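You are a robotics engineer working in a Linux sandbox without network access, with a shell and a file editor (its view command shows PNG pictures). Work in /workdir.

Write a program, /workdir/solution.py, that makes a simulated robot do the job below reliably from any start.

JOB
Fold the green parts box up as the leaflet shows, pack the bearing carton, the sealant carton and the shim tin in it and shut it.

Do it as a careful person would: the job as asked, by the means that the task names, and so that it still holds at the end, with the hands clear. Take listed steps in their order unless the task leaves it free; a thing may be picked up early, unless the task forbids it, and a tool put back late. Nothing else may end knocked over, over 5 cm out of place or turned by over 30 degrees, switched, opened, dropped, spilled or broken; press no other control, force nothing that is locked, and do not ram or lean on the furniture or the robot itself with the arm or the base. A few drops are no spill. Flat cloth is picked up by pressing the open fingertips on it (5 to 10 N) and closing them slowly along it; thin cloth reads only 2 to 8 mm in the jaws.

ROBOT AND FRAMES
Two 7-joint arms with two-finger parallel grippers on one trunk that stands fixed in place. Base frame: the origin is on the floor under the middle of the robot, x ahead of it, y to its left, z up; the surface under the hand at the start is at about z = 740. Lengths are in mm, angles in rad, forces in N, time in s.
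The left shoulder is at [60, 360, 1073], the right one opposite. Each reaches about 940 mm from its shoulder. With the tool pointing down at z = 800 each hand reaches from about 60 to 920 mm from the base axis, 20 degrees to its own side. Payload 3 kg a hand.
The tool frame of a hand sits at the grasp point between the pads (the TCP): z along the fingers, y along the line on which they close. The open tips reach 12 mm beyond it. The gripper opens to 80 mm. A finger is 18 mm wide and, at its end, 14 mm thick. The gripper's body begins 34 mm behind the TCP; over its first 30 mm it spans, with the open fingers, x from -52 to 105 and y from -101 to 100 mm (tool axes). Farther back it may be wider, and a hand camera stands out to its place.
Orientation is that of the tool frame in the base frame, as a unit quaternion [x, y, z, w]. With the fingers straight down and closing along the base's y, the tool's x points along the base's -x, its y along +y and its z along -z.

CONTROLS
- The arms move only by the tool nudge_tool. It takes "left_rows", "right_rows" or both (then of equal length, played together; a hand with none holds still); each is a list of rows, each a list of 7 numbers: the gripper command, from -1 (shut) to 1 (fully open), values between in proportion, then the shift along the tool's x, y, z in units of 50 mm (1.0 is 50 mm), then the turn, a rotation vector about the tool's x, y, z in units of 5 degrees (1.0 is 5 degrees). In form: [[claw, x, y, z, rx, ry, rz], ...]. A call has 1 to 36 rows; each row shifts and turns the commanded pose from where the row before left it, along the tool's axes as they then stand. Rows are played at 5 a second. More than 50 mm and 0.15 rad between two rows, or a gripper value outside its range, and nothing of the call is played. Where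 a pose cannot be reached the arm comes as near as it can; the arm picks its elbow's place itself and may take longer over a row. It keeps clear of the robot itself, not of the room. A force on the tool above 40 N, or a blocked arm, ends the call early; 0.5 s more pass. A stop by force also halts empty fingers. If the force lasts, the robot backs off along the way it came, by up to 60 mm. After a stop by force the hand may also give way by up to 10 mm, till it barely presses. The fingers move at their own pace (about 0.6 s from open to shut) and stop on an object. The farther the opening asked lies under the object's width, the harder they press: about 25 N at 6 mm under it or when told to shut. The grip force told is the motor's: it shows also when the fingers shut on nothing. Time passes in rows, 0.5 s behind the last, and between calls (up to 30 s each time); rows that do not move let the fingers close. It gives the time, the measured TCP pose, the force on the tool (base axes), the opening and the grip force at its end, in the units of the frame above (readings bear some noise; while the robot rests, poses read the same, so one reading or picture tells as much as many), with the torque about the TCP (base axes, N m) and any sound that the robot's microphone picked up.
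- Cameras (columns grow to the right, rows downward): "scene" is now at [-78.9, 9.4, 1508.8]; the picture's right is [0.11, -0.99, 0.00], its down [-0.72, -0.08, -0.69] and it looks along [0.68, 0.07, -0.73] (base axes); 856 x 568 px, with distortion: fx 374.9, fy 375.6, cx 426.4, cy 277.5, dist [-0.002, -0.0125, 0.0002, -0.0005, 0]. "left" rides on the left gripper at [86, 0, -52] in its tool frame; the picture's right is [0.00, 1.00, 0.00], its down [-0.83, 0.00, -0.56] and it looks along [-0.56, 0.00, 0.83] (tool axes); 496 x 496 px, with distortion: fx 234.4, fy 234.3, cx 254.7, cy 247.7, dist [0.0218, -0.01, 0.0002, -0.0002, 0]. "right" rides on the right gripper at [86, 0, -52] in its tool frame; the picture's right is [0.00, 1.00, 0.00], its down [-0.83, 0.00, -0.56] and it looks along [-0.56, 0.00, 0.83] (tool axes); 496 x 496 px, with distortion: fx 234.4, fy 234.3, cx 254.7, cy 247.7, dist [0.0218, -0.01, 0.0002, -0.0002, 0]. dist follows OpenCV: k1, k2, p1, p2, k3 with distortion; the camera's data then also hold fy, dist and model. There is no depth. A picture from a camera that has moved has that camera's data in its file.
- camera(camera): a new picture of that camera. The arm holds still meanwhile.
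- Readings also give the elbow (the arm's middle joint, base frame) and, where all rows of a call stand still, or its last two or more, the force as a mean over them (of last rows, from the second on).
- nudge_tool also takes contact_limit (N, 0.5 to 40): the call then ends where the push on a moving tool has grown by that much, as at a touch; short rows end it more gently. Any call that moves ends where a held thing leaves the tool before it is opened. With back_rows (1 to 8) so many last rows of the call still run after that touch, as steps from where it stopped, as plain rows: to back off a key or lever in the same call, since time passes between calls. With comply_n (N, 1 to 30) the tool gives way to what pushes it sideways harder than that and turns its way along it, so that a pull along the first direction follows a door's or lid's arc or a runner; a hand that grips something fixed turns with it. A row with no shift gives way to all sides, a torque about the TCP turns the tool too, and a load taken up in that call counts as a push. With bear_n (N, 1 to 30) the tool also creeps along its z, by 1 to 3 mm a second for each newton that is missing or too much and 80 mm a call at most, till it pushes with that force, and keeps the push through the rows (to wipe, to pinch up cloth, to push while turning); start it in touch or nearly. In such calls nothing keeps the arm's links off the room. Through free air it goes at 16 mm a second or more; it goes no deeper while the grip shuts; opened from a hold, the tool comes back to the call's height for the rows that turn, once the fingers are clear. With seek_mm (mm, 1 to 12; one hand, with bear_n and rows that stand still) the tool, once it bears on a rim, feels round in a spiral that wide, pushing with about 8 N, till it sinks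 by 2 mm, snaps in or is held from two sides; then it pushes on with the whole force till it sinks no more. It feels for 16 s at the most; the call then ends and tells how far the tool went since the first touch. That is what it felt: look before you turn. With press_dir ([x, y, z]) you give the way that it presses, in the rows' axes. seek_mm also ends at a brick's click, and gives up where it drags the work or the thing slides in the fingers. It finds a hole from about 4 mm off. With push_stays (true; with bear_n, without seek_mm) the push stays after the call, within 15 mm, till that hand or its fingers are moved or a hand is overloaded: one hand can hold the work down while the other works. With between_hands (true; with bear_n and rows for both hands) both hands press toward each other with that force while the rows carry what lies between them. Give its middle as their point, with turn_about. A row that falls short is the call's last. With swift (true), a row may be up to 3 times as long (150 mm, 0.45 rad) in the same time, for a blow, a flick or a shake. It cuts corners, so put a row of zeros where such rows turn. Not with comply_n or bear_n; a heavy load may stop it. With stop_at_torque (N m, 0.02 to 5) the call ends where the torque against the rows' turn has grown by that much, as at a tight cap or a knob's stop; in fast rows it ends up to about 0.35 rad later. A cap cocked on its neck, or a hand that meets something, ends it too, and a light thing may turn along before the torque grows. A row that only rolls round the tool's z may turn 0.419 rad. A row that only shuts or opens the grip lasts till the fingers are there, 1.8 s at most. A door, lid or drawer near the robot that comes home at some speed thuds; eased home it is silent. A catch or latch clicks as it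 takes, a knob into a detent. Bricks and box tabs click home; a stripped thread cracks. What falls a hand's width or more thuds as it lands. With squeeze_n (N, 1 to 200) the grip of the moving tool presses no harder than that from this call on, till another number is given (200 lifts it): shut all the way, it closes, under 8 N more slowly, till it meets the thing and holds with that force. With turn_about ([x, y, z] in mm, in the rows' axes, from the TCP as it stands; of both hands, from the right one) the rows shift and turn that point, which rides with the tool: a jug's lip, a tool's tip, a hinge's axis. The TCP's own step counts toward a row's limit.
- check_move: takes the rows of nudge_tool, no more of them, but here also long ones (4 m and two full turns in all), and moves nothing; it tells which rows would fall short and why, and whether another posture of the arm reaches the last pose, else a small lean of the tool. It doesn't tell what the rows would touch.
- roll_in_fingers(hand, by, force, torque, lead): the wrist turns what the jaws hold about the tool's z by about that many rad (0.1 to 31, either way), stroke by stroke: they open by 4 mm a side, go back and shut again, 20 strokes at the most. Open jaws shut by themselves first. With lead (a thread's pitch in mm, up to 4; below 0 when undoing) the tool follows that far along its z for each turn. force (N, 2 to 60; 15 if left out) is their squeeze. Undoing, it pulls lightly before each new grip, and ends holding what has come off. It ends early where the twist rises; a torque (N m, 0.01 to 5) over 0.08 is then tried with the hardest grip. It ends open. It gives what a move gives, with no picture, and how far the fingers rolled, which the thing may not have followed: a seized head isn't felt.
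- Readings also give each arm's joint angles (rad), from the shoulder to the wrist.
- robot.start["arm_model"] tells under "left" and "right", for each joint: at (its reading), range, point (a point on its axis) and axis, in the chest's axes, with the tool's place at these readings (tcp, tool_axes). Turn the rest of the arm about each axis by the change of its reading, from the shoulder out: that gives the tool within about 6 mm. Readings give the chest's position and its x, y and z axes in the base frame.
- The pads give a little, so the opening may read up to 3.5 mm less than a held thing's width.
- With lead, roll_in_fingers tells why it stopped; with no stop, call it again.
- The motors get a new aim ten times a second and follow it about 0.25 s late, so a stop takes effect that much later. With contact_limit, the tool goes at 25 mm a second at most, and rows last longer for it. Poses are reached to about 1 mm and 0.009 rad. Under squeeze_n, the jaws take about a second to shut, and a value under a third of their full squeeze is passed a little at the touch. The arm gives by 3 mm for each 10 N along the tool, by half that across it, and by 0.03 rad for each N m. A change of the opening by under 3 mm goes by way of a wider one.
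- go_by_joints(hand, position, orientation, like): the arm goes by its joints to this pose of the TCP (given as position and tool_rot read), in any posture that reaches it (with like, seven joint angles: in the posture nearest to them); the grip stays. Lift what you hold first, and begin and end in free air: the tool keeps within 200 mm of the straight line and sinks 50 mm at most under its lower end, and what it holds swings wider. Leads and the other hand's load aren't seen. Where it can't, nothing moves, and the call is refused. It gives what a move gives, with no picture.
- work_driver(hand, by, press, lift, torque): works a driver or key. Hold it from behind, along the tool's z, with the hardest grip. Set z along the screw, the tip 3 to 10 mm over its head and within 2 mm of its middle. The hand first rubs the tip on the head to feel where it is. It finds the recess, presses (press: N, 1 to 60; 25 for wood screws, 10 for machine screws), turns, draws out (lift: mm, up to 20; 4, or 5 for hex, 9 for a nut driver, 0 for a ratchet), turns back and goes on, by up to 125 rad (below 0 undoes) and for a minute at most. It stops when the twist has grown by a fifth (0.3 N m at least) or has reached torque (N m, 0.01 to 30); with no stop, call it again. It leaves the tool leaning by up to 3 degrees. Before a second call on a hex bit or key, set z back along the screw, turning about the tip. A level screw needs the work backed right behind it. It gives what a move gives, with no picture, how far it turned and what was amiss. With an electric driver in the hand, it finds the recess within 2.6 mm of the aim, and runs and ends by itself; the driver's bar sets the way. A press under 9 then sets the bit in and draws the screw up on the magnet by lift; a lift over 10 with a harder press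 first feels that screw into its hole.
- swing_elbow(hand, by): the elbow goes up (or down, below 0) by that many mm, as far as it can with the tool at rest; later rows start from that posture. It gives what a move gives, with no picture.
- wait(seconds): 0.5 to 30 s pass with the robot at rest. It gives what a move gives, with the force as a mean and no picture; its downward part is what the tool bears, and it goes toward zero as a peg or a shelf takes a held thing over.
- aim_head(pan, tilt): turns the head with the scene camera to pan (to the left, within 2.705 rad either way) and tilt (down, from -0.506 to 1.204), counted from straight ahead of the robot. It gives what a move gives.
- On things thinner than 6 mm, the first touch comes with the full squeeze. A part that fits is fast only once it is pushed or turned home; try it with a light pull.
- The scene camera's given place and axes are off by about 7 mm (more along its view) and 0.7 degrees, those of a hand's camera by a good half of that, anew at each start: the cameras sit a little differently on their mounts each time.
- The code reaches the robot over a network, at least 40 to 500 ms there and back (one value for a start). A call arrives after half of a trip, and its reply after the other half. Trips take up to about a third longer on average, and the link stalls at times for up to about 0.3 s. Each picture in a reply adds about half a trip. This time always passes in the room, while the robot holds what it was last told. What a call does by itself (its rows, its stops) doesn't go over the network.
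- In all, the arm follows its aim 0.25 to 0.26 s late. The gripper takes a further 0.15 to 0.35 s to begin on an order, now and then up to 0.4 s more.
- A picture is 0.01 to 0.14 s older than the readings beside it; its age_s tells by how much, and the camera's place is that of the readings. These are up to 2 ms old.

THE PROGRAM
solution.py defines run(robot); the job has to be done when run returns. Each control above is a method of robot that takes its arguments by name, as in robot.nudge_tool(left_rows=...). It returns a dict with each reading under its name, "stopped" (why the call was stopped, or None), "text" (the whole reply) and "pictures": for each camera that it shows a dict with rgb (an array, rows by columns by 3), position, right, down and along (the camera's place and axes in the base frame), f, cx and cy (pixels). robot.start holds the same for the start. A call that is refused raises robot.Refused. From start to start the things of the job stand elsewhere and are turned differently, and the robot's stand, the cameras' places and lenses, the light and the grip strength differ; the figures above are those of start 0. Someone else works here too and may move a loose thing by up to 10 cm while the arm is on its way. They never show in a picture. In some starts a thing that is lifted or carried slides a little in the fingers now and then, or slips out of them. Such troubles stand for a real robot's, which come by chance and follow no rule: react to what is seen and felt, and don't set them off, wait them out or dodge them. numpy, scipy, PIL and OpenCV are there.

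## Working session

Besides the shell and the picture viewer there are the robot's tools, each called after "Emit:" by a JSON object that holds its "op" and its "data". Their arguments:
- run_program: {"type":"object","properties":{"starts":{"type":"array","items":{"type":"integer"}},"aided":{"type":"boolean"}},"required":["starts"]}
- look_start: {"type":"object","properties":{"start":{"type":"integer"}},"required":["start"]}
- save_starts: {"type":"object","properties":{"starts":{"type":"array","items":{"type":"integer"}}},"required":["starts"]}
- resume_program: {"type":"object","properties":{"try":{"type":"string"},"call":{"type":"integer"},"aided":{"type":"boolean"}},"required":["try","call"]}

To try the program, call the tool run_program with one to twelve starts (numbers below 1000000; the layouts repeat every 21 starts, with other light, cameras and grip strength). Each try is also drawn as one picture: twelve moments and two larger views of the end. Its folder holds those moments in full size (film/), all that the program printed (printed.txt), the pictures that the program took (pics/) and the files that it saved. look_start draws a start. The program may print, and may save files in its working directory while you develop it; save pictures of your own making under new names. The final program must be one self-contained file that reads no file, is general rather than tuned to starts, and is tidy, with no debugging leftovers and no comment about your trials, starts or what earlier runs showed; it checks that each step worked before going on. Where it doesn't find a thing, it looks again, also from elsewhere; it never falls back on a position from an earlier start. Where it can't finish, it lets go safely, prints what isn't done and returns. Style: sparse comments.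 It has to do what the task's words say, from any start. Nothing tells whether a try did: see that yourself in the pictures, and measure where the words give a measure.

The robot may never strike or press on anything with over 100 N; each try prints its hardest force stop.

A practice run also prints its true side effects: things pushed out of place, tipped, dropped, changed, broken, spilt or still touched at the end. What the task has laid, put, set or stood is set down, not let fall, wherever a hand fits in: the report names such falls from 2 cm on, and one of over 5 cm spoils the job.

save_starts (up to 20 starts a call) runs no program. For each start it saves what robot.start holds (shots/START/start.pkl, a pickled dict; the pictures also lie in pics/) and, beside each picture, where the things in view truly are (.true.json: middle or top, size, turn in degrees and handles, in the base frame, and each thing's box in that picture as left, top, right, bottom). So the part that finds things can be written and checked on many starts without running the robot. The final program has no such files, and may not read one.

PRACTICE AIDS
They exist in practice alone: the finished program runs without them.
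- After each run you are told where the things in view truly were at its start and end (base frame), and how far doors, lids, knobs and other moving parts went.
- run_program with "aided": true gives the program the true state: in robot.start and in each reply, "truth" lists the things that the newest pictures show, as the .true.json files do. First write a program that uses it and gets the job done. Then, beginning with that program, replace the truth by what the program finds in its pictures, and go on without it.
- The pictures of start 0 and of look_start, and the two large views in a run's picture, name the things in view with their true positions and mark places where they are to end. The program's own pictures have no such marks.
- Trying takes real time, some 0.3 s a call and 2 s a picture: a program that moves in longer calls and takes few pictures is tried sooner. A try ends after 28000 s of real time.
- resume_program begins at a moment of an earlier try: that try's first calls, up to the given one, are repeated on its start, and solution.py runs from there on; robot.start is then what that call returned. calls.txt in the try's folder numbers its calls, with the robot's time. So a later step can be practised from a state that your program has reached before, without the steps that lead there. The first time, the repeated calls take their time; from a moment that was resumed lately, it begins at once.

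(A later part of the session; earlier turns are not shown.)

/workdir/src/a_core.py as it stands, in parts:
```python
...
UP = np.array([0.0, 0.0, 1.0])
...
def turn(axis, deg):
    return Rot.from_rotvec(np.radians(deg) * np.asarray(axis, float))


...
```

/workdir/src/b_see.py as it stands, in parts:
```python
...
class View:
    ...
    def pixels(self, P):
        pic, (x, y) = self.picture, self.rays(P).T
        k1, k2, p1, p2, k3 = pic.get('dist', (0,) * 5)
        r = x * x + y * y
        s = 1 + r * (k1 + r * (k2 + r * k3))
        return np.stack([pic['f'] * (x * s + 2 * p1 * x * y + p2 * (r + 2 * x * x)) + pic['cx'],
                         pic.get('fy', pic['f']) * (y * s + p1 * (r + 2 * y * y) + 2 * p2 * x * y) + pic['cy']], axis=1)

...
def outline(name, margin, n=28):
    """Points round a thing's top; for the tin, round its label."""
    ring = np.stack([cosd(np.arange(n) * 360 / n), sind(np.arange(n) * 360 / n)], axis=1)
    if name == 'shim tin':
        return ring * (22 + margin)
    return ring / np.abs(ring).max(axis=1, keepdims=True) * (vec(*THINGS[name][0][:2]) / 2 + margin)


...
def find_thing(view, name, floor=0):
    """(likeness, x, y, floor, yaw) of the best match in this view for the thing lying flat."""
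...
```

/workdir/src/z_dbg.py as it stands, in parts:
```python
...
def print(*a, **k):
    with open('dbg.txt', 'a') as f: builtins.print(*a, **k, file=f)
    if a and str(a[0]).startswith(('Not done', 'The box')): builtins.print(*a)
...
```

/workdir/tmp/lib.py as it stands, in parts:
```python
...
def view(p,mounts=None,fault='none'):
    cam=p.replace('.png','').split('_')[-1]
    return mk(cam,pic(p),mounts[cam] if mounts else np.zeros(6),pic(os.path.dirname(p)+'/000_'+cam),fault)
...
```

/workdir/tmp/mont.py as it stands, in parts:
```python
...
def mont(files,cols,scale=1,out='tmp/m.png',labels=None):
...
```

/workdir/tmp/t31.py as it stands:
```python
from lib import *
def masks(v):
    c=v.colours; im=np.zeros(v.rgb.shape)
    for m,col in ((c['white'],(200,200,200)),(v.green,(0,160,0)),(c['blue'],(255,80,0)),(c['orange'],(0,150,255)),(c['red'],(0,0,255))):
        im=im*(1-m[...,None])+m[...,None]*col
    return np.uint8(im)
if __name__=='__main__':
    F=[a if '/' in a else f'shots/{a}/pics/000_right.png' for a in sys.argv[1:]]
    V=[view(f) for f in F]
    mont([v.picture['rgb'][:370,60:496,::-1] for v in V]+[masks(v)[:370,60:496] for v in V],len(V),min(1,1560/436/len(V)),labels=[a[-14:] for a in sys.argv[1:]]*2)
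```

Emit:
{"op": "run_program", "data": {"starts": [66,513,566,531,74,70,65,68], "aided": true}}

```text
start 66: the program ran to its end; ended at 1314 s after 533 calls; force stops 0; side effects: none; picture: runs/075_start66/film.png
truly, at the start (base frame, mm): green parts box middle [713.0, 41.0, 741.0], turned -1.0 degrees; bearing carton middle [582.0, -162.0, 749.0], turned 28.0 degrees; green parts box inside top [713.0, 43.0, 743.0], turned -1.0 degrees; sealant carton middle [629.0, -271.0, 750.0], turned 36.0 degrees; shim tin middle [930.0, -207.0, 749.0], turned -5.0 degrees; green parts box left back ear middle [597.0, 165.0, 741.0], turned to 0.0 degrees (shut 90.0, open 0.0); green parts box left lid wing middle [608.0, 287.0, 741.0], turned to 0.0 degrees (shut 90.0, open 0.0); green parts box inner wall middle [711.0, -142.0, 741.0], turned to -0.0 degrees (shut 90.0, open 0.0); green parts box wall top middle [712.0, -112.0, 741.0], turned to -0.0 degrees (shut 90.0, open 0.0); green parts box left side middle [595.0, 42.0, 741.0], turned to 0.0 degrees (shut 90.0, open 0.0); green parts box left front ear middle [594.0, -80.0, 741.0], turned to -0.0 degrees (shut 90.0, open 0.0); green parts box back wall middle [715.0, 164.0, 741.0], turned to -0.0 degrees (shut 90.0, open 0.0); green parts box front wall middle [712.0, -82.0, 741.0], turned to -0.0 degrees (shut 90.0, open 0.0); green parts box lid middle [716.0, 282.0, 741.0], turned to 0.0 degrees (shut 90.0, open 0.0); selector rail middle [620.0, -625.0, 759.0], turned -90.0 degrees; green parts box lid flap middle [717.0, 396.0, 741.0], turned to 0.0 degrees (shut 90.0, open 0.0)
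truly, at the end (base frame, mm): green parts box wall top middle [649.0, -128.0, 795.0], turned to 85.0 degrees (shut 90.0, open 0.0); green parts box left lid wing middle [561.0, -31.0, 773.0], turned to 88.7 degrees (shut 90.0, open 0.0); green parts box left side middle [557.0, -35.0, 768.0], turned to 89.4 degrees (shut 90.0, open 0.0); green parts box left back ear middle [586.0, 59.0, 768.0], turned to 89.5 degrees (shut 90.0, open 0.0); green parts box lid flap middle [649.0, -120.0, 771.0], turned to 87.0 degrees (shut 90.0, open 0.0); green parts box inner wall middle [649.0, -125.0, 769.0], turned to 94.2 degrees (shut 90.0, open 0.0); green parts box front wall middle [649.0, -132.0, 768.0], turned to 89.5 degrees (shut 90.0, open 0.0); green parts box lid middle [649.0, -28.0, 794.0], turned to 92.7 degrees (shut 90.0, open 0.0); green parts box back wall middle [649.0, 63.0, 768.0], turned to 87.6 degrees (shut 90.0, open 0.0); green parts box right side middle [741.0, -35.0, 768.0], turned to 89.4 degrees (shut 90.0, open 0.0)
truly, parts that move: green parts box left back ear turns from 90 (shut) to 0 (open) degrees: 0 at the start, -31.7 to 142.6 on the way, 89.5 at the end; green parts box left lid wing turns from 90 (shut) to 0 (open) degrees: 0 at the start, 0 to 150.4 on the way, 88.7 at the end; green parts box inner wall turns from 90 (shut) to 0 (open) degrees: -0 at the start, -0.3 to 120.6 on the way, 94.2 at the end; green parts box wall top turns from 90 (shut) to 0 (open) degrees: -0 at the start, -0.5 to 89.3 on the way, 85 at the end; green parts box left side turns from 90 (shut) to 0 (open) degrees: 0 at the start, 0 to 147.7 on the way, 89.4 at the end; green parts box left front ear turns from 90 (shut) to 0 (open) degrees: -0 at the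 start, -30.1 to 144.8 on the way, 89.9 at the end; green parts box back wall turns from 90 (shut) to 0 (open) degrees: -0 at the start, -1.5 to 90.5 on the way, 87.6 at the end; green parts box front wall turns from 90 (shut) to 0 (open) degrees: -0 at the start, -0 to 91 on the way, 89.5 at the end
The box is folded, packed and shut.

start 513: the program ran to its end; ended at 1027 s after 413 calls; force stops 0; side effects: none; picture: runs/075_start513/film.png
truly, at the start (base frame, mm): green parts box middle [657.0, 243.0, 741.0], turned 10.0 degrees; bearing carton middle [821.0, -80.0, 749.0], turned -153.0 degrees; green parts box inside top [657.0, 244.0, 743.0], turned 10.0 degrees; sealant carton middle [632.0, -89.0, 750.0], turned -68.0 degrees; shim tin middle [729.0, -87.0, 749.0], turned -113.0 degrees; green parts box left side middle [541.0, 222.0, 741.0], turned to 0.0 degrees (shut 90.0, open 0.0); green parts box left back ear middle [520.0, 343.0, 741.0], turned to 0.0 degrees (shut 90.0, open 0.0); green parts box back wall middle [636.0, 364.0, 741.0], turned to -0.0 degrees (shut 90.0, open 0.0); selector rail middle [620.0, -525.0, 759.0], turned -90.0 degrees; selector rail middle [664.0, -525.0, 759.0], turned -90.0 degrees; selector rail middle [576.0, -525.0, 759.0], turned -90.0 degrees; green parts box left front ear middle [562.0, 102.0, 741.0], turned to -0.0 degrees (shut 90.0, open 0.0); green parts box left lid wing middle [509.0, 465.0, 741.0], turned to 0.0 degrees (shut 90.0, open 0.0); green parts box front wall middle [678.0, 121.0, 741.0], turned to -0.0 degrees (shut 90.0, open 0.0); green parts box lid middle [616.0, 480.0, 741.0], turned to 0.0 degrees (shut 90.0, open 0.0); green parts box right side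 middle [773.0, 263.0, 741.0], turned to 0.0 degrees (shut 90.0, open 0.0)
truly, at the end (base frame, mm): green parts box wall top middle [649.0, -128.0, 795.0], turned to 84.7 degrees (shut 90.0, open 0.0); green parts box left lid wing middle [561.0, -31.0, 773.0], turned to 88.5 degrees (shut 90.0, open 0.0); green parts box left side middle [557.0, -34.0, 768.0], turned to 89.3 degrees (shut 90.0, open 0.0); green parts box lid flap middle [649.0, -120.0, 772.0], turned to 87.1 degrees (shut 90.0, open 0.0); green parts box left back ear middle [587.0, 59.0, 768.0], turned to 89.5 degrees (shut 90.0, open 0.0); green parts box inner wall middle [649.0, -124.0, 769.0], turned to 94.5 degrees (shut 90.0, open 0.0); green parts box front wall middle [649.0, -131.0, 768.0], turned to 89.5 degrees (shut 90.0, open 0.0); green parts box lid middle [649.0, -27.0, 794.0], turned to 92.6 degrees (shut 90.0, open 0.0); green parts box back wall middle [649.0, 63.0, 768.0], turned to 87.6 degrees (shut 90.0, open 0.0); green parts box right side middle [741.0, -35.0, 768.0], turned to 89.3 degrees (shut 90.0, open 0.0)
truly, parts that move: green parts box left side turns from 90 (shut) to 0 (open) degrees: 0 at the start, 0 to 146.9 on the way, 89.3 at the end; green parts box left back ear turns from 90 (shut) to 0 (open) degrees: 0 at the start, -27.9 to 144 on the way, 89.5 at the end; green parts box back wall turns from 90 (shut) to 0 (open) degrees: -0 at the start, -1.3 to 90.5 on the way, 87.6 at the end; green parts box left front ear turns from 90 (shut) to 0 (open) degrees: -0 at the start, -27.9 to 143.1 on the way, 89.6 at the end; green parts box left lid wing turns from 90 (shut) to 0 (open) degrees: 0 at the start, 0 to 150 on the way, 88.5 at the end; green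 parts box front wall turns from 90 (shut) to 0 (open) degrees: -0 at the start, -0 to 91.4 on the way, 89.5 at the end; green parts box lid turns from 90 (shut) to 0 (open) degrees: 0 at the start, -0.8 to 92.6 on the way, 92.6 at the end; green parts box right side turns from 90 (shut) to 0 (open) degrees: 0 at the start, 0 to 146.8 on the way, 89.3 at the end
The box is folded, packed and shut.

start 566: the program ran to its end; ended at 1037 s after 393 calls; force stops 0; side effects: none; picture: runs/075_start566/film.png
truly, at the start (base frame, mm): green parts box middle [674.0, 250.0, 741.0], turned 27.0 degrees; bearing carton middle [595.0, 23.0, 749.0], turned 60.0 degrees; green parts box inside top [673.0, 252.0, 743.0], turned 27.0 degrees; sealant carton middle [658.0, -127.0, 750.0], turned -56.0 degrees; shim tin middle [859.0, -6.0, 749.0], turned -66.0 degrees; green parts box left back ear middle [513.0, 305.0, 741.0], turned to 0.0 degrees (shut 90.0, open 0.0); green parts box left side middle [569.0, 196.0, 741.0], turned to 0.0 degrees (shut 90.0, open 0.0); green parts box left lid wing middle [466.0, 419.0, 741.0], turned to 0.0 degrees (shut 90.0, open 0.0); green parts box back wall middle [618.0, 360.0, 741.0], turned to -0.0 degrees (shut 90.0, open 0.0); green parts box lid middle [564.0, 465.0, 741.0], turned to -0.0 degrees (shut 90.0, open 0.0); green parts box left front ear middle [625.0, 87.0, 741.0], turned to -0.0 degrees (shut 90.0, open 0.0); green parts box right back ear middle [723.0, 413.0, 741.0], turned to 0.0 degrees (shut 90.0, open 0.0); green parts box front wall middle [730.0, 141.0, 741.0], turned to -0.0 degrees (shut 90.0, open 0.0); green parts box lid flap middle [512.0, 566.0, 741.0], turned to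 0.0 degrees (shut 90.0, open 0.0); green parts box right lid wing middle [658.0, 517.0, 741.0], turned to 0.0 degrees (shut 90.0, open 0.0); green parts box right side middle [779.0, 304.0, 741.0], turned to 0.0 degrees (shut 90.0, open 0.0)
truly, at the end (base frame, mm): green parts box wall top middle [637.0, -127.0, 795.0], turned to 84.7 degrees (shut 90.0, open 0.0); green parts box left lid wing middle [554.0, -26.0, 773.0], turned to 88.1 degrees (shut 90.0, open 0.0); green parts box left side middle [550.0, -30.0, 768.0], turned to 89.3 degrees (shut 90.0, open 0.0); green parts box left back ear middle [583.0, 62.0, 768.0], turned to 89.5 degrees (shut 90.0, open 0.0); green parts box lid flap middle [637.0, -119.0, 771.0], turned to 87.0 degrees (shut 90.0, open 0.0); green parts box inner wall middle [637.0, -124.0, 769.0], turned to 94.5 degrees (shut 90.0, open 0.0); green parts box front wall middle [637.0, -131.0, 768.0], turned to 89.5 degrees (shut 90.0, open 0.0); green parts box lid middle [642.0, -27.0, 794.0], turned to 92.7 degrees (shut 90.0, open 0.0); green parts box back wall middle [646.0, 64.0, 768.0], turned to 87.6 degrees (shut 90.0, open 0.0); green parts box right side middle [733.0, -39.0, 768.0], turned to 89.3 degrees (shut 90.0, open 0.0); selector rail middle [576.0, -425.0, 759.0], turned -90.0 degrees; selector rail middle [620.0, -425.0, 759.0], turned -90.0 degrees; selector rail middle [664.0, -425.0, 759.0], turned -90.0 degrees
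truly, parts that move: green parts box left back ear turns from 90 (shut) to 0 (open) degrees: 0 at the start, -31.8 to 146.4 on the way, 89.5 at the end; green parts box left side turns from 90 (shut) to 0 (open) degrees: 0 at the start, 0 to 147.7 on the way, 89.3 at the end; green parts box left lid wing turns from 90 (shut) to 0 (open) degrees: 0 at the start, 0 to 149.2 on the way, 88.1 at the end; green parts box back wall turns from 90 (shut) to 0 (open) degrees: -0 at the start, -1.1 to 90.5 on the way, 87.6 at the end; green parts box lid turns from 90 (shut) to 0 (open) degrees: -0 at the start, -0.3 to 92.7 on the way, 92.7 at the end; green parts box left front ear turns from 90 (shut) to 0 (open) degrees: -0 at the start, -30.1 to 144.7 on the way, 89.6 at the end; green parts box right back ear turns from 90 (shut) to 0 (open) degrees: 0 at the start, -27.9 to 142.3 on the way, 89.5 at the end; green parts box front wall turns from 90 (shut) to 0 (open) degrees: -0 at the start, -0.1 to 90.9 on the way, 89.5 at the end
The box is folded, packed and shut.

start 531: the program ran to its end; ended at 1062 s after 414 calls; force stops 0; side effects: none; picture: runs/075_start531/film.png
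truly, at the start (base frame, mm): green parts box middle [707.0, 368.0, 741.0], turned 6.0 degrees; bearing carton middle [634.0, 63.0, 749.0], turned -98.0 degrees; green parts box inside top [707.0, 369.0, 743.0], turned 6.0 degrees; sealant carton middle [850.0, 75.0, 750.0], turned 167.0 degrees; shim tin middle [755.0, -35.0, 749.0], turned 65.0 degrees; green parts box left back ear middle [576.0, 477.0, 741.0], turned to 0.0 degrees (shut 90.0, open 0.0); green parts box left side middle [590.0, 355.0, 741.0], turned to 0.0 degrees (shut 90.0, open 0.0); green parts box back wall middle [694.0, 490.0, 741.0], turned to -0.0 degrees (shut 90.0, open 0.0); green parts box left lid wing middle [573.0, 599.0, 741.0], turned to 0.0 degrees (shut 90.0, open 0.0); green parts box left front ear middle [603.0, 233.0, 741.0], turned to -0.0 degrees (shut 90.0, open 0.0); green parts box lid middle [681.0, 608.0, 741.0], turned to 0.0 degrees (shut 90.0, open 0.0); green parts box front wall middle [721.0, 245.0, 741.0], turned to -0.0 degrees (shut 90.0, open 0.0); selector rail middle [626.0, -425.0, 759.0], turned -90.0 degrees; selector rail middle [670.0, -425.0, 759.0], turned -90.0 degrees; green parts box wall top middle [724.0, 215.0, 741.0], turned to -0.0 degrees (shut 90.0, open 0.0); selector rail middle [714.0, -425.0, 759.0], turned -90.0 degrees
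truly, at the end (base frame, mm): green parts box wall top middle [646.0, -132.0, 795.0], turned to 85.7 degrees (shut 90.0, open 0.0); green parts box left side middle [556.0, -37.0, 768.0], turned to 89.6 degrees (shut 90.0, open 0.0); green parts box left lid wing middle [560.0, -33.0, 771.0], turned to 88.0 degrees (shut 90.0, open 0.0); green parts box left back ear middle [586.0, 56.0, 768.0], turned to 89.5 degrees (shut 90.0, open 0.0); green parts box inner wall middle [646.0, -128.0, 769.0], turned to 93.5 degrees (shut 90.0, open 0.0); green parts box front wall middle [646.0, -135.0, 768.0], turned to 89.5 degrees (shut 90.0, open 0.0); green parts box lid flap middle [646.0, -123.0, 767.0], turned to 85.8 degrees (shut 90.0, open 0.0); green parts box lid middle [647.0, -31.0, 792.0], turned to 94.0 degrees (shut 90.0, open 0.0); green parts box back wall middle [648.0, 60.0, 768.0], turned to 87.7 degrees (shut 90.0, open 0.0); green parts box right side middle [739.0, -39.0, 768.0], turned to 89.6 degrees (shut 90.0, open 0.0); selector rail middle [626.0, -425.0, 759.0], turned -90.0 degrees; selector rail middle [670.0, -425.0, 759.0], turned -90.0 degrees; selector rail middle [714.0, -425.0, 759.0], turned -90.0 degrees
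truly, parts that move: green parts box left back ear turns from 90 (shut) to 0 (open) degrees: 0 at the start, -31.5 to 147.9 on the way, 89.5 at the end; green parts box left side turns from 90 (shut) to 0 (open) degrees: 0 at the start, 0 to 147.7 on the way, 89.6 at the end; green parts box back wall turns from 90 (shut) to 0 (open) degrees: -0 at the start, -1.4 to 90.5 on the way, 87.7 at the end; green parts box left lid wing turns from 90 (shut) to 0 (open) degrees: 0 at the start, 0 to 148 on the way, 88 at the end; green parts box left front ear turns from 90 (shut) to 0 (open) degrees: -0 at the start, -29.9 to 144.6 on the way, 89.6 at the end; green parts box lid turns from 90 (shut) to 0 (open) degrees: 0 at the start, -0.4 to 94 on the way, 94 at the end; green parts box front wall turns from 90 (shut) to 0 (open) degrees: -0 at the start, -0 to 90.5 on the way, 89.5 at the end; green parts box wall top turns from 90 (shut) to 0 (open) degrees: -0 at the start, -0.4 to 89 on the way, 85.7 at the end
The box is folded, packed and shut.

start 74: the program ran to its end; ended at 923 s after 392 calls; force stops 0; side effects: none; picture: runs/075_start74/film.png
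truly, at the start (base frame, mm): green parts box middle [731.0, 233.0, 741.0], turned 7.0 degrees; bearing carton middle [734.0, -72.0, 749.0], turned 59.0 degrees; green parts box inside top [730.0, 235.0, 743.0], turned 7.0 degrees; sealant carton middle [570.0, -160.0, 750.0], turned 88.0 degrees; shim tin middle [642.0, -54.0, 749.0], turned -46.0 degrees; green parts box left back ear middle [598.0, 340.0, 741.0], turned to 0.0 degrees (shut 90.0, open 0.0); green parts box left side middle [613.0, 219.0, 741.0], turned to 0.0 degrees (shut 90.0, open 0.0); green parts box back wall middle [715.0, 356.0, 741.0], turned to -0.0 degrees (shut 90.0, open 0.0); green parts box left lid wing middle [593.0, 463.0, 741.0], turned to 0.0 degrees (shut 90.0, open 0.0); green parts box left front ear middle [629.0, 97.0, 741.0], turned to -0.0 degrees (shut 90.0, open 0.0); green parts box lid middle [701.0, 473.0, 741.0], turned to 0.0 degrees (shut 90.0, open 0.0); green parts box front wall middle [746.0, 111.0, 741.0], turned to -0.0 degrees (shut 90.0, open 0.0); green parts box wall top middle [750.0, 81.0, 741.0], turned to -0.0 degrees (shut 90.0, open 0.0); green parts box right back ear middle [832.0, 370.0, 741.0], turned to 0.0 degrees (shut 90.0, open 0.0); green parts box right side middle [848.0, 248.0, 741.0], turned to 0.0 degrees (shut 90.0, open 0.0); green parts box inner wall middle [753.0, 52.0, 741.0], turned to -0.0 degrees (shut 90.0, open 0.0)
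truly, at the end (base frame, mm): green parts box wall top middle [648.0, -129.0, 795.0], turned to 84.7 degrees (shut 90.0, open 0.0); green parts box left lid wing middle [560.0, -31.0, 773.0], turned to 88.1 degrees (shut 90.0, open 0.0); green parts box left side middle [556.0, -35.0, 768.0], turned to 89.3 degrees (shut 90.0, open 0.0); green parts box left back ear middle [586.0, 58.0, 768.0], turned to 89.5 degrees (shut 90.0, open 0.0); green parts box lid flap middle [648.0, -120.0, 771.0], turned to 87.0 degrees (shut 90.0, open 0.0); green parts box inner wall middle [648.0, -125.0, 769.0], turned to 94.5 degrees (shut 90.0, open 0.0); green parts box front wall middle [648.0, -132.0, 768.0], turned to 89.5 degrees (shut 90.0, open 0.0); green parts box lid middle [648.0, -28.0, 794.0], turned to 92.7 degrees (shut 90.0, open 0.0); green parts box back wall middle [648.0, 62.0, 768.0], turned to 87.6 degrees (shut 90.0, open 0.0); green parts box right side middle [740.0, -35.0, 768.0], turned to 89.3 degrees (shut 90.0, open 0.0)
truly, parts that move: green parts box left back ear turns from 90 (shut) to 0 (open) degrees: 0 at the start, -29.9 to 143.8 on the way, 89.5 at the end; green parts box left side turns from 90 (shut) to 0 (open) degrees: 0 at the start, 0 to 147.3 on the way, 89.3 at the end; green parts box back wall turns from 90 (shut) to 0 (open) degrees: -0 at the start, -1.2 to 90.5 on the way, 87.6 at the end; green parts box left lid wing turns from 90 (shut) to 0 (open) degrees: 0 at the start, 0 to 149.5 on the way, 88.1 at the end; green parts box left front ear turns from 90 (shut) to 0 (open) degrees: -0 at the start, -29.3 to 143.5 on the way, 89.6 at the end; green parts box lid turns from 90 (shut) to 0 (open) degrees: 0 at the start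, -0.2 to 92.7 on the way, 92.7 at the end; green parts box front wall turns from 90 (shut) to 0 (open) degrees: -0 at the start, -0 to 91.1 on the way, 89.5 at the end; green parts box wall top turns from 90 (shut) to 0 (open) degrees: -0 at the start, -0.8 to 89.4 on the way, 84.7 at the end
The box is folded, packed and shut.

start 70: the program ran to its end; ended at 1002 s after 393 calls; force stops 0; side effects: none; picture: runs/075_start70/film.png
truly, at the start (base frame, mm): green parts box middle [677.0, 252.0, 741.0], turned -18.0 degrees; bearing carton middle [627.0, 6.0, 749.0], turned -129.0 degrees; green parts box inside top [677.0, 253.0, 743.0], turned -18.0 degrees; sealant carton middle [759.0, -120.0, 750.0], turned 41.0 degrees; shim tin middle [715.0, 4.0, 749.0], turned 60.0 degrees; green parts box left side middle [564.0, 289.0, 741.0], turned to 0.0 degrees (shut 90.0, open 0.0); green parts box left back ear middle [603.0, 405.0, 741.0], turned to 0.0 degrees (shut 90.0, open 0.0); green parts box back wall middle [715.0, 369.0, 741.0], turned to -0.0 degrees (shut 90.0, open 0.0); green parts box left front ear middle [526.0, 173.0, 741.0], turned to -0.0 degrees (shut 90.0, open 0.0); green parts box front wall middle [638.0, 135.0, 741.0], turned to -0.0 degrees (shut 90.0, open 0.0); green parts box right side middle [789.0, 215.0, 741.0], turned to 0.0 degrees (shut 90.0, open 0.0); green parts box wall top middle [628.0, 106.0, 741.0], turned to -0.0 degrees (shut 90.0, open 0.0); green parts box left lid wing middle [651.0, 518.0, 741.0], turned to 0.0 degrees (shut 90.0, open 0.0); green parts box right back ear middle [827.0, 331.0, 741.0], turned to 0.0 degrees (shut 90.0, open 0.0); green parts box lid middle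 [753.0, 481.0, 741.0], turned to 0.0 degrees (shut 90.0, open 0.0); green parts box inner wall middle [619.0, 79.0, 741.0], turned to -0.0 degrees (shut 90.0, open 0.0)
truly, at the end (base frame, mm): green parts box wall top middle [634.0, -132.0, 795.0], turned to 84.3 degrees (shut 90.0, open 0.0); green parts box left lid wing middle [552.0, -30.0, 771.0], turned to 89.1 degrees (shut 90.0, open 0.0); green parts box left side middle [547.0, -34.0, 768.0], turned to 89.6 degrees (shut 90.0, open 0.0); green parts box left back ear middle [582.0, 58.0, 768.0], turned to 89.6 degrees (shut 90.0, open 0.0); green parts box inner wall middle [634.0, -128.0, 769.0], turned to 94.9 degrees (shut 90.0, open 0.0); green parts box front wall middle [634.0, -135.0, 768.0], turned to 89.5 degrees (shut 90.0, open 0.0); green parts box lid flap middle [635.0, -123.0, 767.0], turned to 85.8 degrees (shut 90.0, open 0.0); green parts box lid middle [639.0, -31.0, 792.0], turned to 94.0 degrees (shut 90.0, open 0.0); green parts box back wall middle [644.0, 59.0, 768.0], turned to 87.7 degrees (shut 90.0, open 0.0); green parts box right side middle [731.0, -43.0, 768.0], turned to 89.6 degrees (shut 90.0, open 0.0); selector rail middle [576.0, -475.0, 759.0], turned -90.0 degrees; selector rail middle [620.0, -475.0, 759.0], turned -90.0 degrees
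truly, parts that move: green parts box left side turns from 90 (shut) to 0 (open) degrees: 0 at the start, 0 to 146.8 on the way, 89.6 at the end; green parts box left back ear turns from 90 (shut) to 0 (open) degrees: 0 at the start, -27.9 to 142.6 on the way, 89.6 at the end; green parts box back wall turns from 90 (shut) to 0 (open) degrees: -0 at the start, -1.4 to 90.5 on the way, 87.7 at the end; green parts box left front ear turns from 90 (shut) to 0 (open) degrees: -0 at the start, -27.9 to 142.5 on the way, 89.6 at the end; green parts box front wall turns from 90 (shut) to 0 (open) degrees: -0 at the start, -0 to 91.3 on the way, 89.5 at the end; green parts box right side turns from 90 (shut) to 0 (open) degrees: 0 at the start, 0 to 146.9 on the way, 89.6 at the end; green parts box wall top turns from 90 (shut) to 0 (open) degrees: -0 at the start, -0.5 to 89.3 on the way, 84.3 at the end; green parts box left lid wing turns from 90 (shut) to 0 (open) degrees: 0 at the start, 0 to 151.3 on the way, 89.1 at the end
The box is folded, packed and shut.

start 65: the program ran to its end; ended at 962 s after 360 calls; force stops 0; side effects: none; picture: runs/075_start65/film.png
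truly, at the start (base frame, mm): green parts box middle [682.0, 163.0, 741.0], turned 4.0 degrees; bearing carton middle [619.0, -213.0, 749.0], turned -179.0 degrees; green parts box inside top [682.0, 165.0, 743.0], turned 4.0 degrees; sealant carton middle [574.0, -72.0, 750.0], turned 82.0 degrees; shim tin middle [826.0, -283.0, 749.0], turned -15.0 degrees; green parts box left back ear middle [555.0, 277.0, 741.0], turned to 0.0 degrees (shut 90.0, open 0.0); green parts box left side middle [564.0, 154.0, 741.0], turned to 0.0 degrees (shut 90.0, open 0.0); green parts box back wall middle [673.0, 286.0, 741.0], turned to -0.0 degrees (shut 90.0, open 0.0); green parts box left lid wing middle [556.0, 399.0, 741.0], turned to 0.0 degrees (shut 90.0, open 0.0); green parts box lid middle [664.0, 404.0, 741.0], turned to 0.0 degrees (shut 90.0, open 0.0); green parts box inner wall middle [696.0, -19.0, 741.0], turned to -0.0 degrees (shut 90.0, open 0.0); green parts box left front ear middle [573.0, 32.0, 741.0], turned to -0.0 degrees (shut 90.0, open 0.0); green parts box right back ear middle [791.0, 294.0, 741.0], turned to 0.0 degrees (shut 90.0, open 0.0); green parts box wall top middle [693.0, 10.0, 741.0], turned to -0.0 degrees (shut 90.0, open 0.0); green parts box front wall middle [691.0, 40.0, 741.0], turned to -0.0 degrees (shut 90.0, open 0.0); green parts box right side middle [800.0, 172.0, 741.0], turned to 0.0 degrees (shut 90.0, open 0.0)
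truly, at the end (base frame, mm): green parts box wall top middle [636.0, -129.0, 795.0], turned to 84.4 degrees (shut 90.0, open 0.0); green parts box left lid wing middle [553.0, -27.0, 773.0], turned to 88.0 degrees (shut 90.0, open 0.0); green parts box left side middle [549.0, -30.0, 768.0], turned to 89.3 degrees (shut 90.0, open 0.0); green parts box left back ear middle [584.0, 61.0, 768.0], turned to 89.5 degrees (shut 90.0, open 0.0); green parts box lid flap middle [636.0, -121.0, 772.0], turned to 87.2 degrees (shut 90.0, open 0.0); green parts box inner wall middle [636.0, -125.0, 769.0], turned to 94.7 degrees (shut 90.0, open 0.0); green parts box front wall middle [635.0, -132.0, 768.0], turned to 89.5 degrees (shut 90.0, open 0.0); green parts box lid middle [641.0, -28.0, 794.0], turned to 92.5 degrees (shut 90.0, open 0.0); green parts box back wall middle [646.0, 62.0, 768.0], turned to 87.6 degrees (shut 90.0, open 0.0); green parts box right side middle [733.0, -41.0, 768.0], turned to 89.3 degrees (shut 90.0, open 0.0)
truly, parts that move: green parts box left back ear turns from 90 (shut) to 0 (open) degrees: 0 at the start, -27.9 to 144.9 on the way, 89.5 at the end; green parts box left side turns from 90 (shut) to 0 (open) degrees: 0 at the start, 0 to 146.9 on the way, 89.3 at the end; green parts box back wall turns from 90 (shut) to 0 (open) degrees: -0 at the start, -1.6 to 90.5 on the way, 87.6 at the end; green parts box left lid wing turns from 90 (shut) to 0 (open) degrees: 0 at the start, 0 to 146.8 on the way, 88 at the end; green parts box lid turns from 90 (shut) to 0 (open) degrees: 0 at the start, -0.6 to 92.5 on the way, 92.5 at the end; green parts box inner wall turns from 90 (shut) to 0 (open) degrees: -0 at the start, -0.2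 to 120.6 on the way, 94.7 at the end; green parts box left front ear turns from 90 (shut) to 0 (open) degrees: -0 at the start, -28 to 143.3 on the way, 89.6 at the end; green parts box right back ear turns from 90 (shut) to 0 (open) degrees: 0 at the start, -28.5 to 142.5 on the way, 89.6 at the end
The box is folded, packed and shut.

start 68: the program ran to its end; ended at 1042 s after 446 calls; force stops 0; side effects: none; picture: runs/075_start68/film.png
truly, at the start (base frame, mm): green parts box middle [704.0, 273.0, 741.0], turned 19.0 degrees; bearing carton middle [578.0, 50.0, 749.0], turned -155.0 degrees; green parts box inside top [704.0, 274.0, 743.0], turned 19.0 degrees; sealant carton middle [726.0, -88.0, 750.0], turned 59.0 degrees; shim tin middle [903.0, -90.0, 749.0], turned -134.0 degrees; green parts box left back ear middle [552.0, 350.0, 741.0], turned to 0.0 degrees (shut 90.0, open 0.0); green parts box back wall middle [664.0, 389.0, 741.0], turned to -0.0 degrees (shut 90.0, open 0.0); green parts box left side middle [593.0, 234.0, 741.0], turned to 0.0 degrees (shut 90.0, open 0.0); green parts box left lid wing middle [522.0, 468.0, 741.0], turned to 0.0 degrees (shut 90.0, open 0.0); green parts box lid middle [625.0, 500.0, 741.0], turned to 0.0 degrees (shut 90.0, open 0.0); green parts box right back ear middle [775.0, 427.0, 741.0], turned to 0.0 degrees (shut 90.0, open 0.0); green parts box left front ear middle [633.0, 118.0, 741.0], turned to -0.0 degrees (shut 90.0, open 0.0); green parts box right lid wing middle [726.0, 539.0, 741.0], turned to 0.0 degrees (shut 90.0, open 0.0); green parts box lid flap middle [588.0, 608.0, 741.0], turned to 0.0 degrees (shut 90.0, open 0.0); green parts box right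 side middle [816.0, 311.0, 741.0], turned to 0.0 degrees (shut 90.0, open 0.0); green parts box front wall middle [745.0, 156.0, 741.0], turned to -0.0 degrees (shut 90.0, open 0.0)
truly, at the end (base frame, mm): green parts box middle [650.0, -35.0, 741.0], turned 0.0 degrees; green parts box wall top middle [651.0, -129.0, 795.0], turned to 84.6 degrees (shut 90.0, open 0.0); green parts box left lid wing middle [562.0, -32.0, 774.0], turned to 87.9 degrees (shut 90.0, open 0.0); green parts box left side middle [558.0, -36.0, 768.0], turned to 89.3 degrees (shut 90.0, open 0.0); green parts box lid flap middle [651.0, -120.0, 773.0], turned to 87.6 degrees (shut 90.0, open 0.0); green parts box left back ear middle [587.0, 58.0, 768.0], turned to 89.4 degrees (shut 90.0, open 0.0); green parts box lid middle [650.0, -28.0, 795.0], turned to 92.1 degrees (shut 90.0, open 0.0); green parts box inner wall middle [651.0, -125.0, 769.0], turned to 94.6 degrees (shut 90.0, open 0.0); green parts box front wall middle [651.0, -132.0, 768.0], turned to 89.5 degrees (shut 90.0, open 0.0); green parts box back wall middle [649.0, 63.0, 768.0], turned to 87.6 degrees (shut 90.0, open 0.0); green parts box right lid wing middle [737.0, -31.0, 774.0], turned to 88.8 degrees (shut 90.0, open 0.0); green parts box right side middle [742.0, -34.0, 768.0], turned to 89.3 degrees (shut 90.0, open 0.0)
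truly, parts that move: green parts box left back ear turns from 90 (shut) to 0 (open) degrees: 0 at the start, -32.1 to 145.8 on the way, 89.4 at the end; green parts box back wall turns from 90 (shut) to 0 (open) degrees: -0 at the start, -1.7 to 90.5 on the way, 87.6 at the end; green parts box left side turns from 90 (shut) to 0 (open) degrees: 0 at the start, 0 to 147.8 on the way, 89.3 at the end; green parts box left lid wing turns from 90 (shut) to 0 (open) degrees: 0 at the start, 0 to 146.9 on the way, 87.9 at the end; green parts box lid turns from 90 (shut) to 0 (open) degrees: 0 at the start, -0.8 to 92.1 on the way, 92.1 at the end; green parts box right back ear turns from 90 (shut) to 0 (open) degrees: 0 at the start, -27.9 to 143 on the way, 89.5 at the end; green parts box left front ear turns from 90 (shut) to 0 (open) degrees: -0 at the start, -29.8 to 143.2 on the way, 89.6 at the end; green parts box right lid wing turns from 90 (shut) to 0 (open) degrees: 0 at the start, 0 to 150.7 on the way, 88.8 at the end
The box is folded, packed and shut.
```

```bash
cd /workdir; for s in 66 513 566 531 74 70 65 68; do echo "== $s"; grep -v -E '^t[0-9]+ L[0-9]+ q(0\.[89]|1)' runs/075_start$s/dbg.txt | grep -v -E 'gains|mounts|brought True|The box' | sed -E 's/ +lean ([0-9-]+) z([0-9.]+) w([0-9.]+) ([0-9])/ \1@\2#\4/g; s/t[0-9]+ L[0-9]+ q0\.[89].*//; s/ lean \[[-0. ]+\]//' | cut -c1-170 | (if [ $s = 66 ]; then cat; else grep -v -E 'take .* right \['; fi); done
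```

```text
== 66
  unseen bearing carton 0.70 [582.0, -162.0, 749.0]
  unseen sealant carton 0.56 [629.0, -271.0, 750.0]
  unseen shim tin 0.43 [930.0, -207.0, 749.0]
  unseen shim tin 0.43 [930.0, -207.0, 749.0]
t48 take bear right [ 583.1 -162.9  760.5] 51.6
  unseen sealant carton 0.56 [629.0, -271.0, 750.0]
  unseen shim tin 0.38 [930.0, -207.0, 749.0]
  unseen shim tin 0.48 [930.0, -207.0, 749.0]
t85 take shim right [ 923.3 -206.   759.4] lean [-35.   0.] 52.0
  unseen sealant carton 0.60 [629.0, -271.0, 750.0]
  unseen shim tin 0.45 [832.0, -241.0, 749.0]
  unseen shim tin 0.46 [832.0, -241.0, 749.0]
t134 L3 q0.72 [643.2 129.6  -2.9] err [0.2 0.6 0.1] 
 13@765.5#0 23@764.6#0 32@764.0#0  ! t484 heard: click, click
 33@762.6#2 18@762.7#2 28@761.7#2 32@761.6#2 33@761.5#2
  off bearing carton [-0.5  3.3 -4.4]
  unseen sealant carton 0.58 [629.0, -271.0, 750.0]
  unseen shim tin 0.42 [832.0, -241.0, 749.0]
  unseen sealant carton 0.69 [629.0, -271.0, 750.0]
  unseen shim tin 0.54 [832.0, -241.0, 749.0]
  off sealant carton [-10.1  11.4  -1.3]
  unseen shim tin 0.00 [832.0, -241.0, 749.0]
  off bearing carton [ 1.6 21.5 -8.2]
  off bearing carton [  0.9  10.7 -33.9]
t900 take bear right None 75.8
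  off bearing carton [ 3.1 18.   3.1]
  unseen sealant carton 0.61 [629.0, -271.0, 750.0]
  unseen shim tin 0.00 [832.0, -241.0, 749.0]
  unseen sealant carton 0.68 [629.0, -271.0, 750.0]
  unseen shim tin 0.61 [832.0, -241.0, 749.0]
  off sealant carton [-10.6  12.1  -2.1]
  unseen shim tin 0.00 [832.0, -241.0, 749.0]
  survey bear True [ 753.8 -221.1    0.   142.5] ([740.0, -244.0, 749.0], -10.0, 0)
  survey seal True [ 613.  -251.8    0.    40.9] ([629.0, -271.0, 750.0], 36.0, 0)
  survey shim True [ 836.6 -244.7    0.   -30.1] ([832.0, -241.0, 749.0], -5.0, 0)
  off bearing carton [ 5.  20.2  0.5]
t951 take bear right None 79.7
  unseen sealant carton 0.58 [629.0, -271.0, 750.0]
  unseen shim tin 0.00 [832.0, -241.0, 749.0]
  unseen sealant carton 0.70 [629.0, -271.0, 750.0]
  unseen shim tin 0.47 [832.0, -241.0, 749.0]
  off sealant carton [ 30.2  30.3 -36.1]
  unseen shim tin 0.00 [832.0, -241.0, 749.0]
  survey bear True [ 753.3 -219.9    0.   136.2] ([740.0, -244.0, 749.0], -10.0, 0)
  survey seal True [ 605.9 -256.3    0.    46.4] ([629.0, -271.0, 750.0], 36.0, 0)
  survey shim True [ 836.4 -244.5    0.   -12.6] ([832.0, -241.0, 749.0], -5.0, 0)
  off bearing carton [  2.1   9.4 -22.2]
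t1011 take bear right None 76.0
  unseen sealant carton 0.60 [629.0, -271.0, 750.0]
  unseen shim tin 0.00 [832.0, -241.0, 749.0]
  unseen sealant carton 0.67 [629.0, -271.0, 750.0]
  unseen shim tin 0.54 [832.0, -241.0, 749.0]
  off sealant carton [-10.5  11.6  -2. ]
  unseen shim tin 0.00 [832.0, -241.0, 749.0]
  survey bear True [ 754.3 -223.4    0.   131.1] ([738.0, -247.0, 749.0], -15.0, 0)
  survey seal True [ 612.9 -250.3    0.    38.2] ([629.0, -271.0, 750.0], 36.0, 0)
  survey shim True [ 836.4 -244.9    0.   -30.5] ([832.0, -241.0, 749.0], -5.0, 0)
  off bearing carton [-101.7  225.1    6.8]
  unseen bearing carton 0.00 [738.0, -247.0, 749.0]
  unseen bearing carton 0.00 [738.0, -247.0, 749.0]
t1068 take bear right None 80.1
  unseen sealant carton 0.63 [629.0, -271.0, 750.0]
  unseen shim tin 0.45 [832.0, -241.0, 749.0]
  unseen sealant carton 0.68 [629.0, -271.0, 750.0]
  unseen shim tin 0.00 [832.0, -241.0, 749.0]
  off sealant carton [-10.6  12.1  -1.6]
  unseen shim tin 0.00 [832.0, -241.0, 749.0]
  survey bear True [ 751.4 -224.5    0.   143.1] ([738.0, -247.0, 749.0], -15.0, 0)
  survey seal True [ 614.4 -253.     0.    35.9] ([629.0, -271.0, 750.0], 36.0, 0)
  survey shim True [ 837.3 -244.7    0.   -12.8] ([832.0, -241.0, 749.0], -5.0, 0)
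t1127 take bear right [ 739.1 -245.2  760.5] 51.4
  unseen sealant carton 0.66 [629.0, -271.0, 750.0]
  unseen shim tin 0.44 [832.0, -241.0, 749.0]
  unseen sealant carton 0.71 [629.0, -271.0, 750.0]
  unseen shim tin 0.56 [832.0, -241.0, 749.0]
  unseen sealant carton 0.68 [629.0, -271.0, 750.0]
  unseen shim tin 0.00 [832.0, -241.0, 749.0]
  unseen sealant carton 0.00 [629.0, -271.0, 750.0]
  unseen sealant carton 0.58 [629.0, -271.0, 750.0]
  survey bear True [618.5  -5.7   3.   -1.7] ([620.0, -4.0, 752.0], 0.0, 0)
  survey seal True [ 614.  -253.9    0.    34.7] ([629.0, -271.0, 750.0], 36.0, 0)
  survey shim True [ 836.7 -244.6    0.    20.7] ([832.0, -241.0, 749.0], -5.0, 0)
t1188 take seal right [ 629.3 -271.3  760.5] 31.2
  unseen sealant carton 0.73 [691.0, -33.0, 753.0]
  unseen shim tin 0.38 [832.0, -241.0, 749.0]
  unseen shim tin 0.00 [832.0, -241.0, 749.0]
  unseen shim tin 0.35 [832.0, -241.0, 749.0]
t1227 take shim right [ 834.4 -238.8  760.5] 52.2
  unseen sealant carton 0.71 [691.0, -33.0, 753.0]
== 513
  off bearing carton [4.7 1.  2. ]
  brought False [ 624.  -240.   771.9]
  off bearing carton [4.5 2.2 1.6]
  survey bear True [821.5 -81.    0.   32.5] ([821.0, -80.0, 749.0], -152.0, 0)
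  survey seal True [631.5 -88.5   0.  111.5] ([632.0, -89.0, 750.0], -68.0, 0)
  survey shim True [728.3 -86.3   0.   21.6] ([729.0, -87.0, 749.0], -113.0, 0)
 15@768.3#0 23@764.7#0 31@764.0#0 32@762.9#0  ! t536 heard: click, click
 20@763.0#2 27@762.0#2 33@761.9#2 32@761.9#2
t664 L11 q0.76 [660.7 -37.1   0.7] err [ 0.7 -0.1 -0.3] LLW=89/89
t805 L14 q0.78 [647.9 -34.   -0.3] err [-0.1  1.  -0.3] WT=89/85 LF=67/64
t854 L15 q0.73 [649.9 -34.4  -0.3] err [ 1.9 -1.4 -0.3] WT=89/85 BW=31/33 L=1/-1 LF=43/45 LFE=81/90
t967 L16 q0.76 [650.1 -33.8  -0.2] err [ 1.1 -0.8 -0.2] WT=89/85 LFE=81/90
t1026 L17 q0.68 [650.3 -35.9  -0.3] err [ 1.3 -0.9 -0.3] WT=89/85 BW=83/88 L=99/93 LFE=81/90 LBE=84/90
== 566
  unseen sealant carton 0.71 [708.0, -228.0, 750.0]
  unseen sealant carton 0.70 [708.0, -228.0, 750.0]
  off sealant carton [3.  6.8 1. ]
  off sealant carton [1.7 7.7 0.4]
 15@764.8#0 26@764.3#0 29@763.4#0  ! t525 heard: click, click
 19@762.8#2 28@761.8#2 32@761.7#2 35@761.6#2
  off sealant carton [ 1.6  8.1 -1.2]
  off sealant carton [ 2.   8.2 -0.1]
== 531
  unseen sealant carton 0.71 [850.0, 75.0, 750.0]
  unseen sealant carton 0.47 [850.0, 75.0, 750.0]
  unseen sealant carton 0.69 [850.0, 75.0, 750.0]
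  unseen sealant carton 0.46 [850.0, 75.0, 750.0]
  unseen sealant carton 0.72 [734.0, -227.0, 750.0]
  unseen sealant carton 0.71 [734.0, -227.0, 750.0]
  off sealant carton [ 1.9  7.1 -0.1]
  unseen sealant carton 0.70 [734.0, -227.0, 750.0]
  off shim tin [ 4.1 -1.6  0. ]
  unseen sealant carton 0.69 [734.0, -227.0, 750.0]
  off sealant carton [2.  7.5 0. ]
 16@764.4#0 26@763.7#0  ! t545 heard: click, click
 31@762.9#2 23@762.5#2 29@761.7#2 31@761.6#2 34@761.5#2
  unseen sealant carton 0.71 [734.0, -227.0, 750.0]
  off shim tin [ 4.4 -1.2  0. ]
  unseen sealant carton 0.71 [734.0, -227.0, 750.0]
== 74
  off bearing carton [ 4.2 -0.4 -1.3]
  off bearing carton [ 4.2 -0.2 -1.6]
 16@764.7#0 25@764.5#0  ! t460 heard: click, click
 30@762.6#2 21@762.7#2 26@761.8#2 32@761.6#2 35@761.5#2
== 70
 14@764.8#0 26@764.4#0  ! t496 heard: click, click
 30@762.5#2 20@762.9#2 27@761.9#2 36@761.7#2 32@761.8#2
== 65
 16@764.8#0 28@764.4#0 30@763.4#0  ! t447 heard: click, click
 18@762.7#2 28@761.7#2 32@761.6#2 35@761.5#2
== 68
 12@764.7#0 28@764.3#0 29@763.9#0  ! t516 heard: click, click
 35@762.8#2 19@762.9#2 30@761.8#2 32@761.7#2 35@761.6#2
```

```bash
cd /workdir; ls runs/075_start66/pics/*.png | sed 's/.*\///; s/.png//; s/_right/r/; s/_left/l/; s/_scene/s/' | tr '\n' ' '
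```

```text
000l 000r 000s 001s 002l 003r 005l 006r 009l 010r 013l 014r 019r 021r 024r 027r 042r 045r 047r 050r 066r 068r 071r 075l 076r 087l 088r 115l 116r 141l 142r 162l 163r 184l 185r 205l 206r 256l 257r 267l 268r 292l 293r 314l 315r 326l 327r 349l 350r 372l 373r 393l 394r 397r 399r 401r 403r 405r 407r 417l 418r 421r 423r 425r 427r 429r 430s 432r 434r 437l 438r 441r 443r 445r 447r 449r 450s 452r 454r 463l 464r 467r 469r 471r 473r 475r 476s 478r 480r 482r 485l 486r 489r 491r 493r 495r 497r 498s 501r 504r 517r 519r 521r 523r 525r 526s 528r 530r 543r 545r 547r 549r 551r 565r 567r 570l 571r 586l 587r 
```

```bash
cd /workdir; cat > tmp/t41.py <<'EOF'
from lib import *
from t31 import masks
ims=[]; L=[]
for k in '399 401 403 405 407 432 434 452 454 501 504 528'.split():
    v=view(f'runs/075_start66/pics/{k}_right.png'); n,c=('bearing carton',[[740,-244,755]]) if k not in('528','403') else ('sealant carton',[[629,-271,755]])
    q=np.clip(v.pixels(np.array(c))[0].astype(int),80,415); r=find_thing(v,n); im=v.picture['rgb'][...,::-1].copy(); m=masks(v)
    cv2.polylines(m,[np.int32(v.pixels(turn(UP,r[4]).apply(np.insert(outline(n,0,8),2,19,axis=1))+[*r[1:3],740]))],True,(255,0,255),1)
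    ims.append(np.hstack([x[q[1]-80:q[1]+80,q[0]-80:q[0]+80] for x in (im,m)])); L.append('%s %.2f e%.0f'%(k,r[0],np.hypot(r[1]-c[0][0],r[2]-c[0][1])))
mont(ims,4,1.2,labels=L); print(L)
EOF
python3 tmp/t41.py
```

```text
['399 0.87 e10', '401 0.82 e9', '403 0.00 e685', '405 0.80 e25', '407 0.76 e6', '432 0.84 e1', '434 0.87 e2', '452 0.87 e1', '454 0.85 e2', '501 0.82 e4', '504 0.92 e4', '528 0.74 e5']
```

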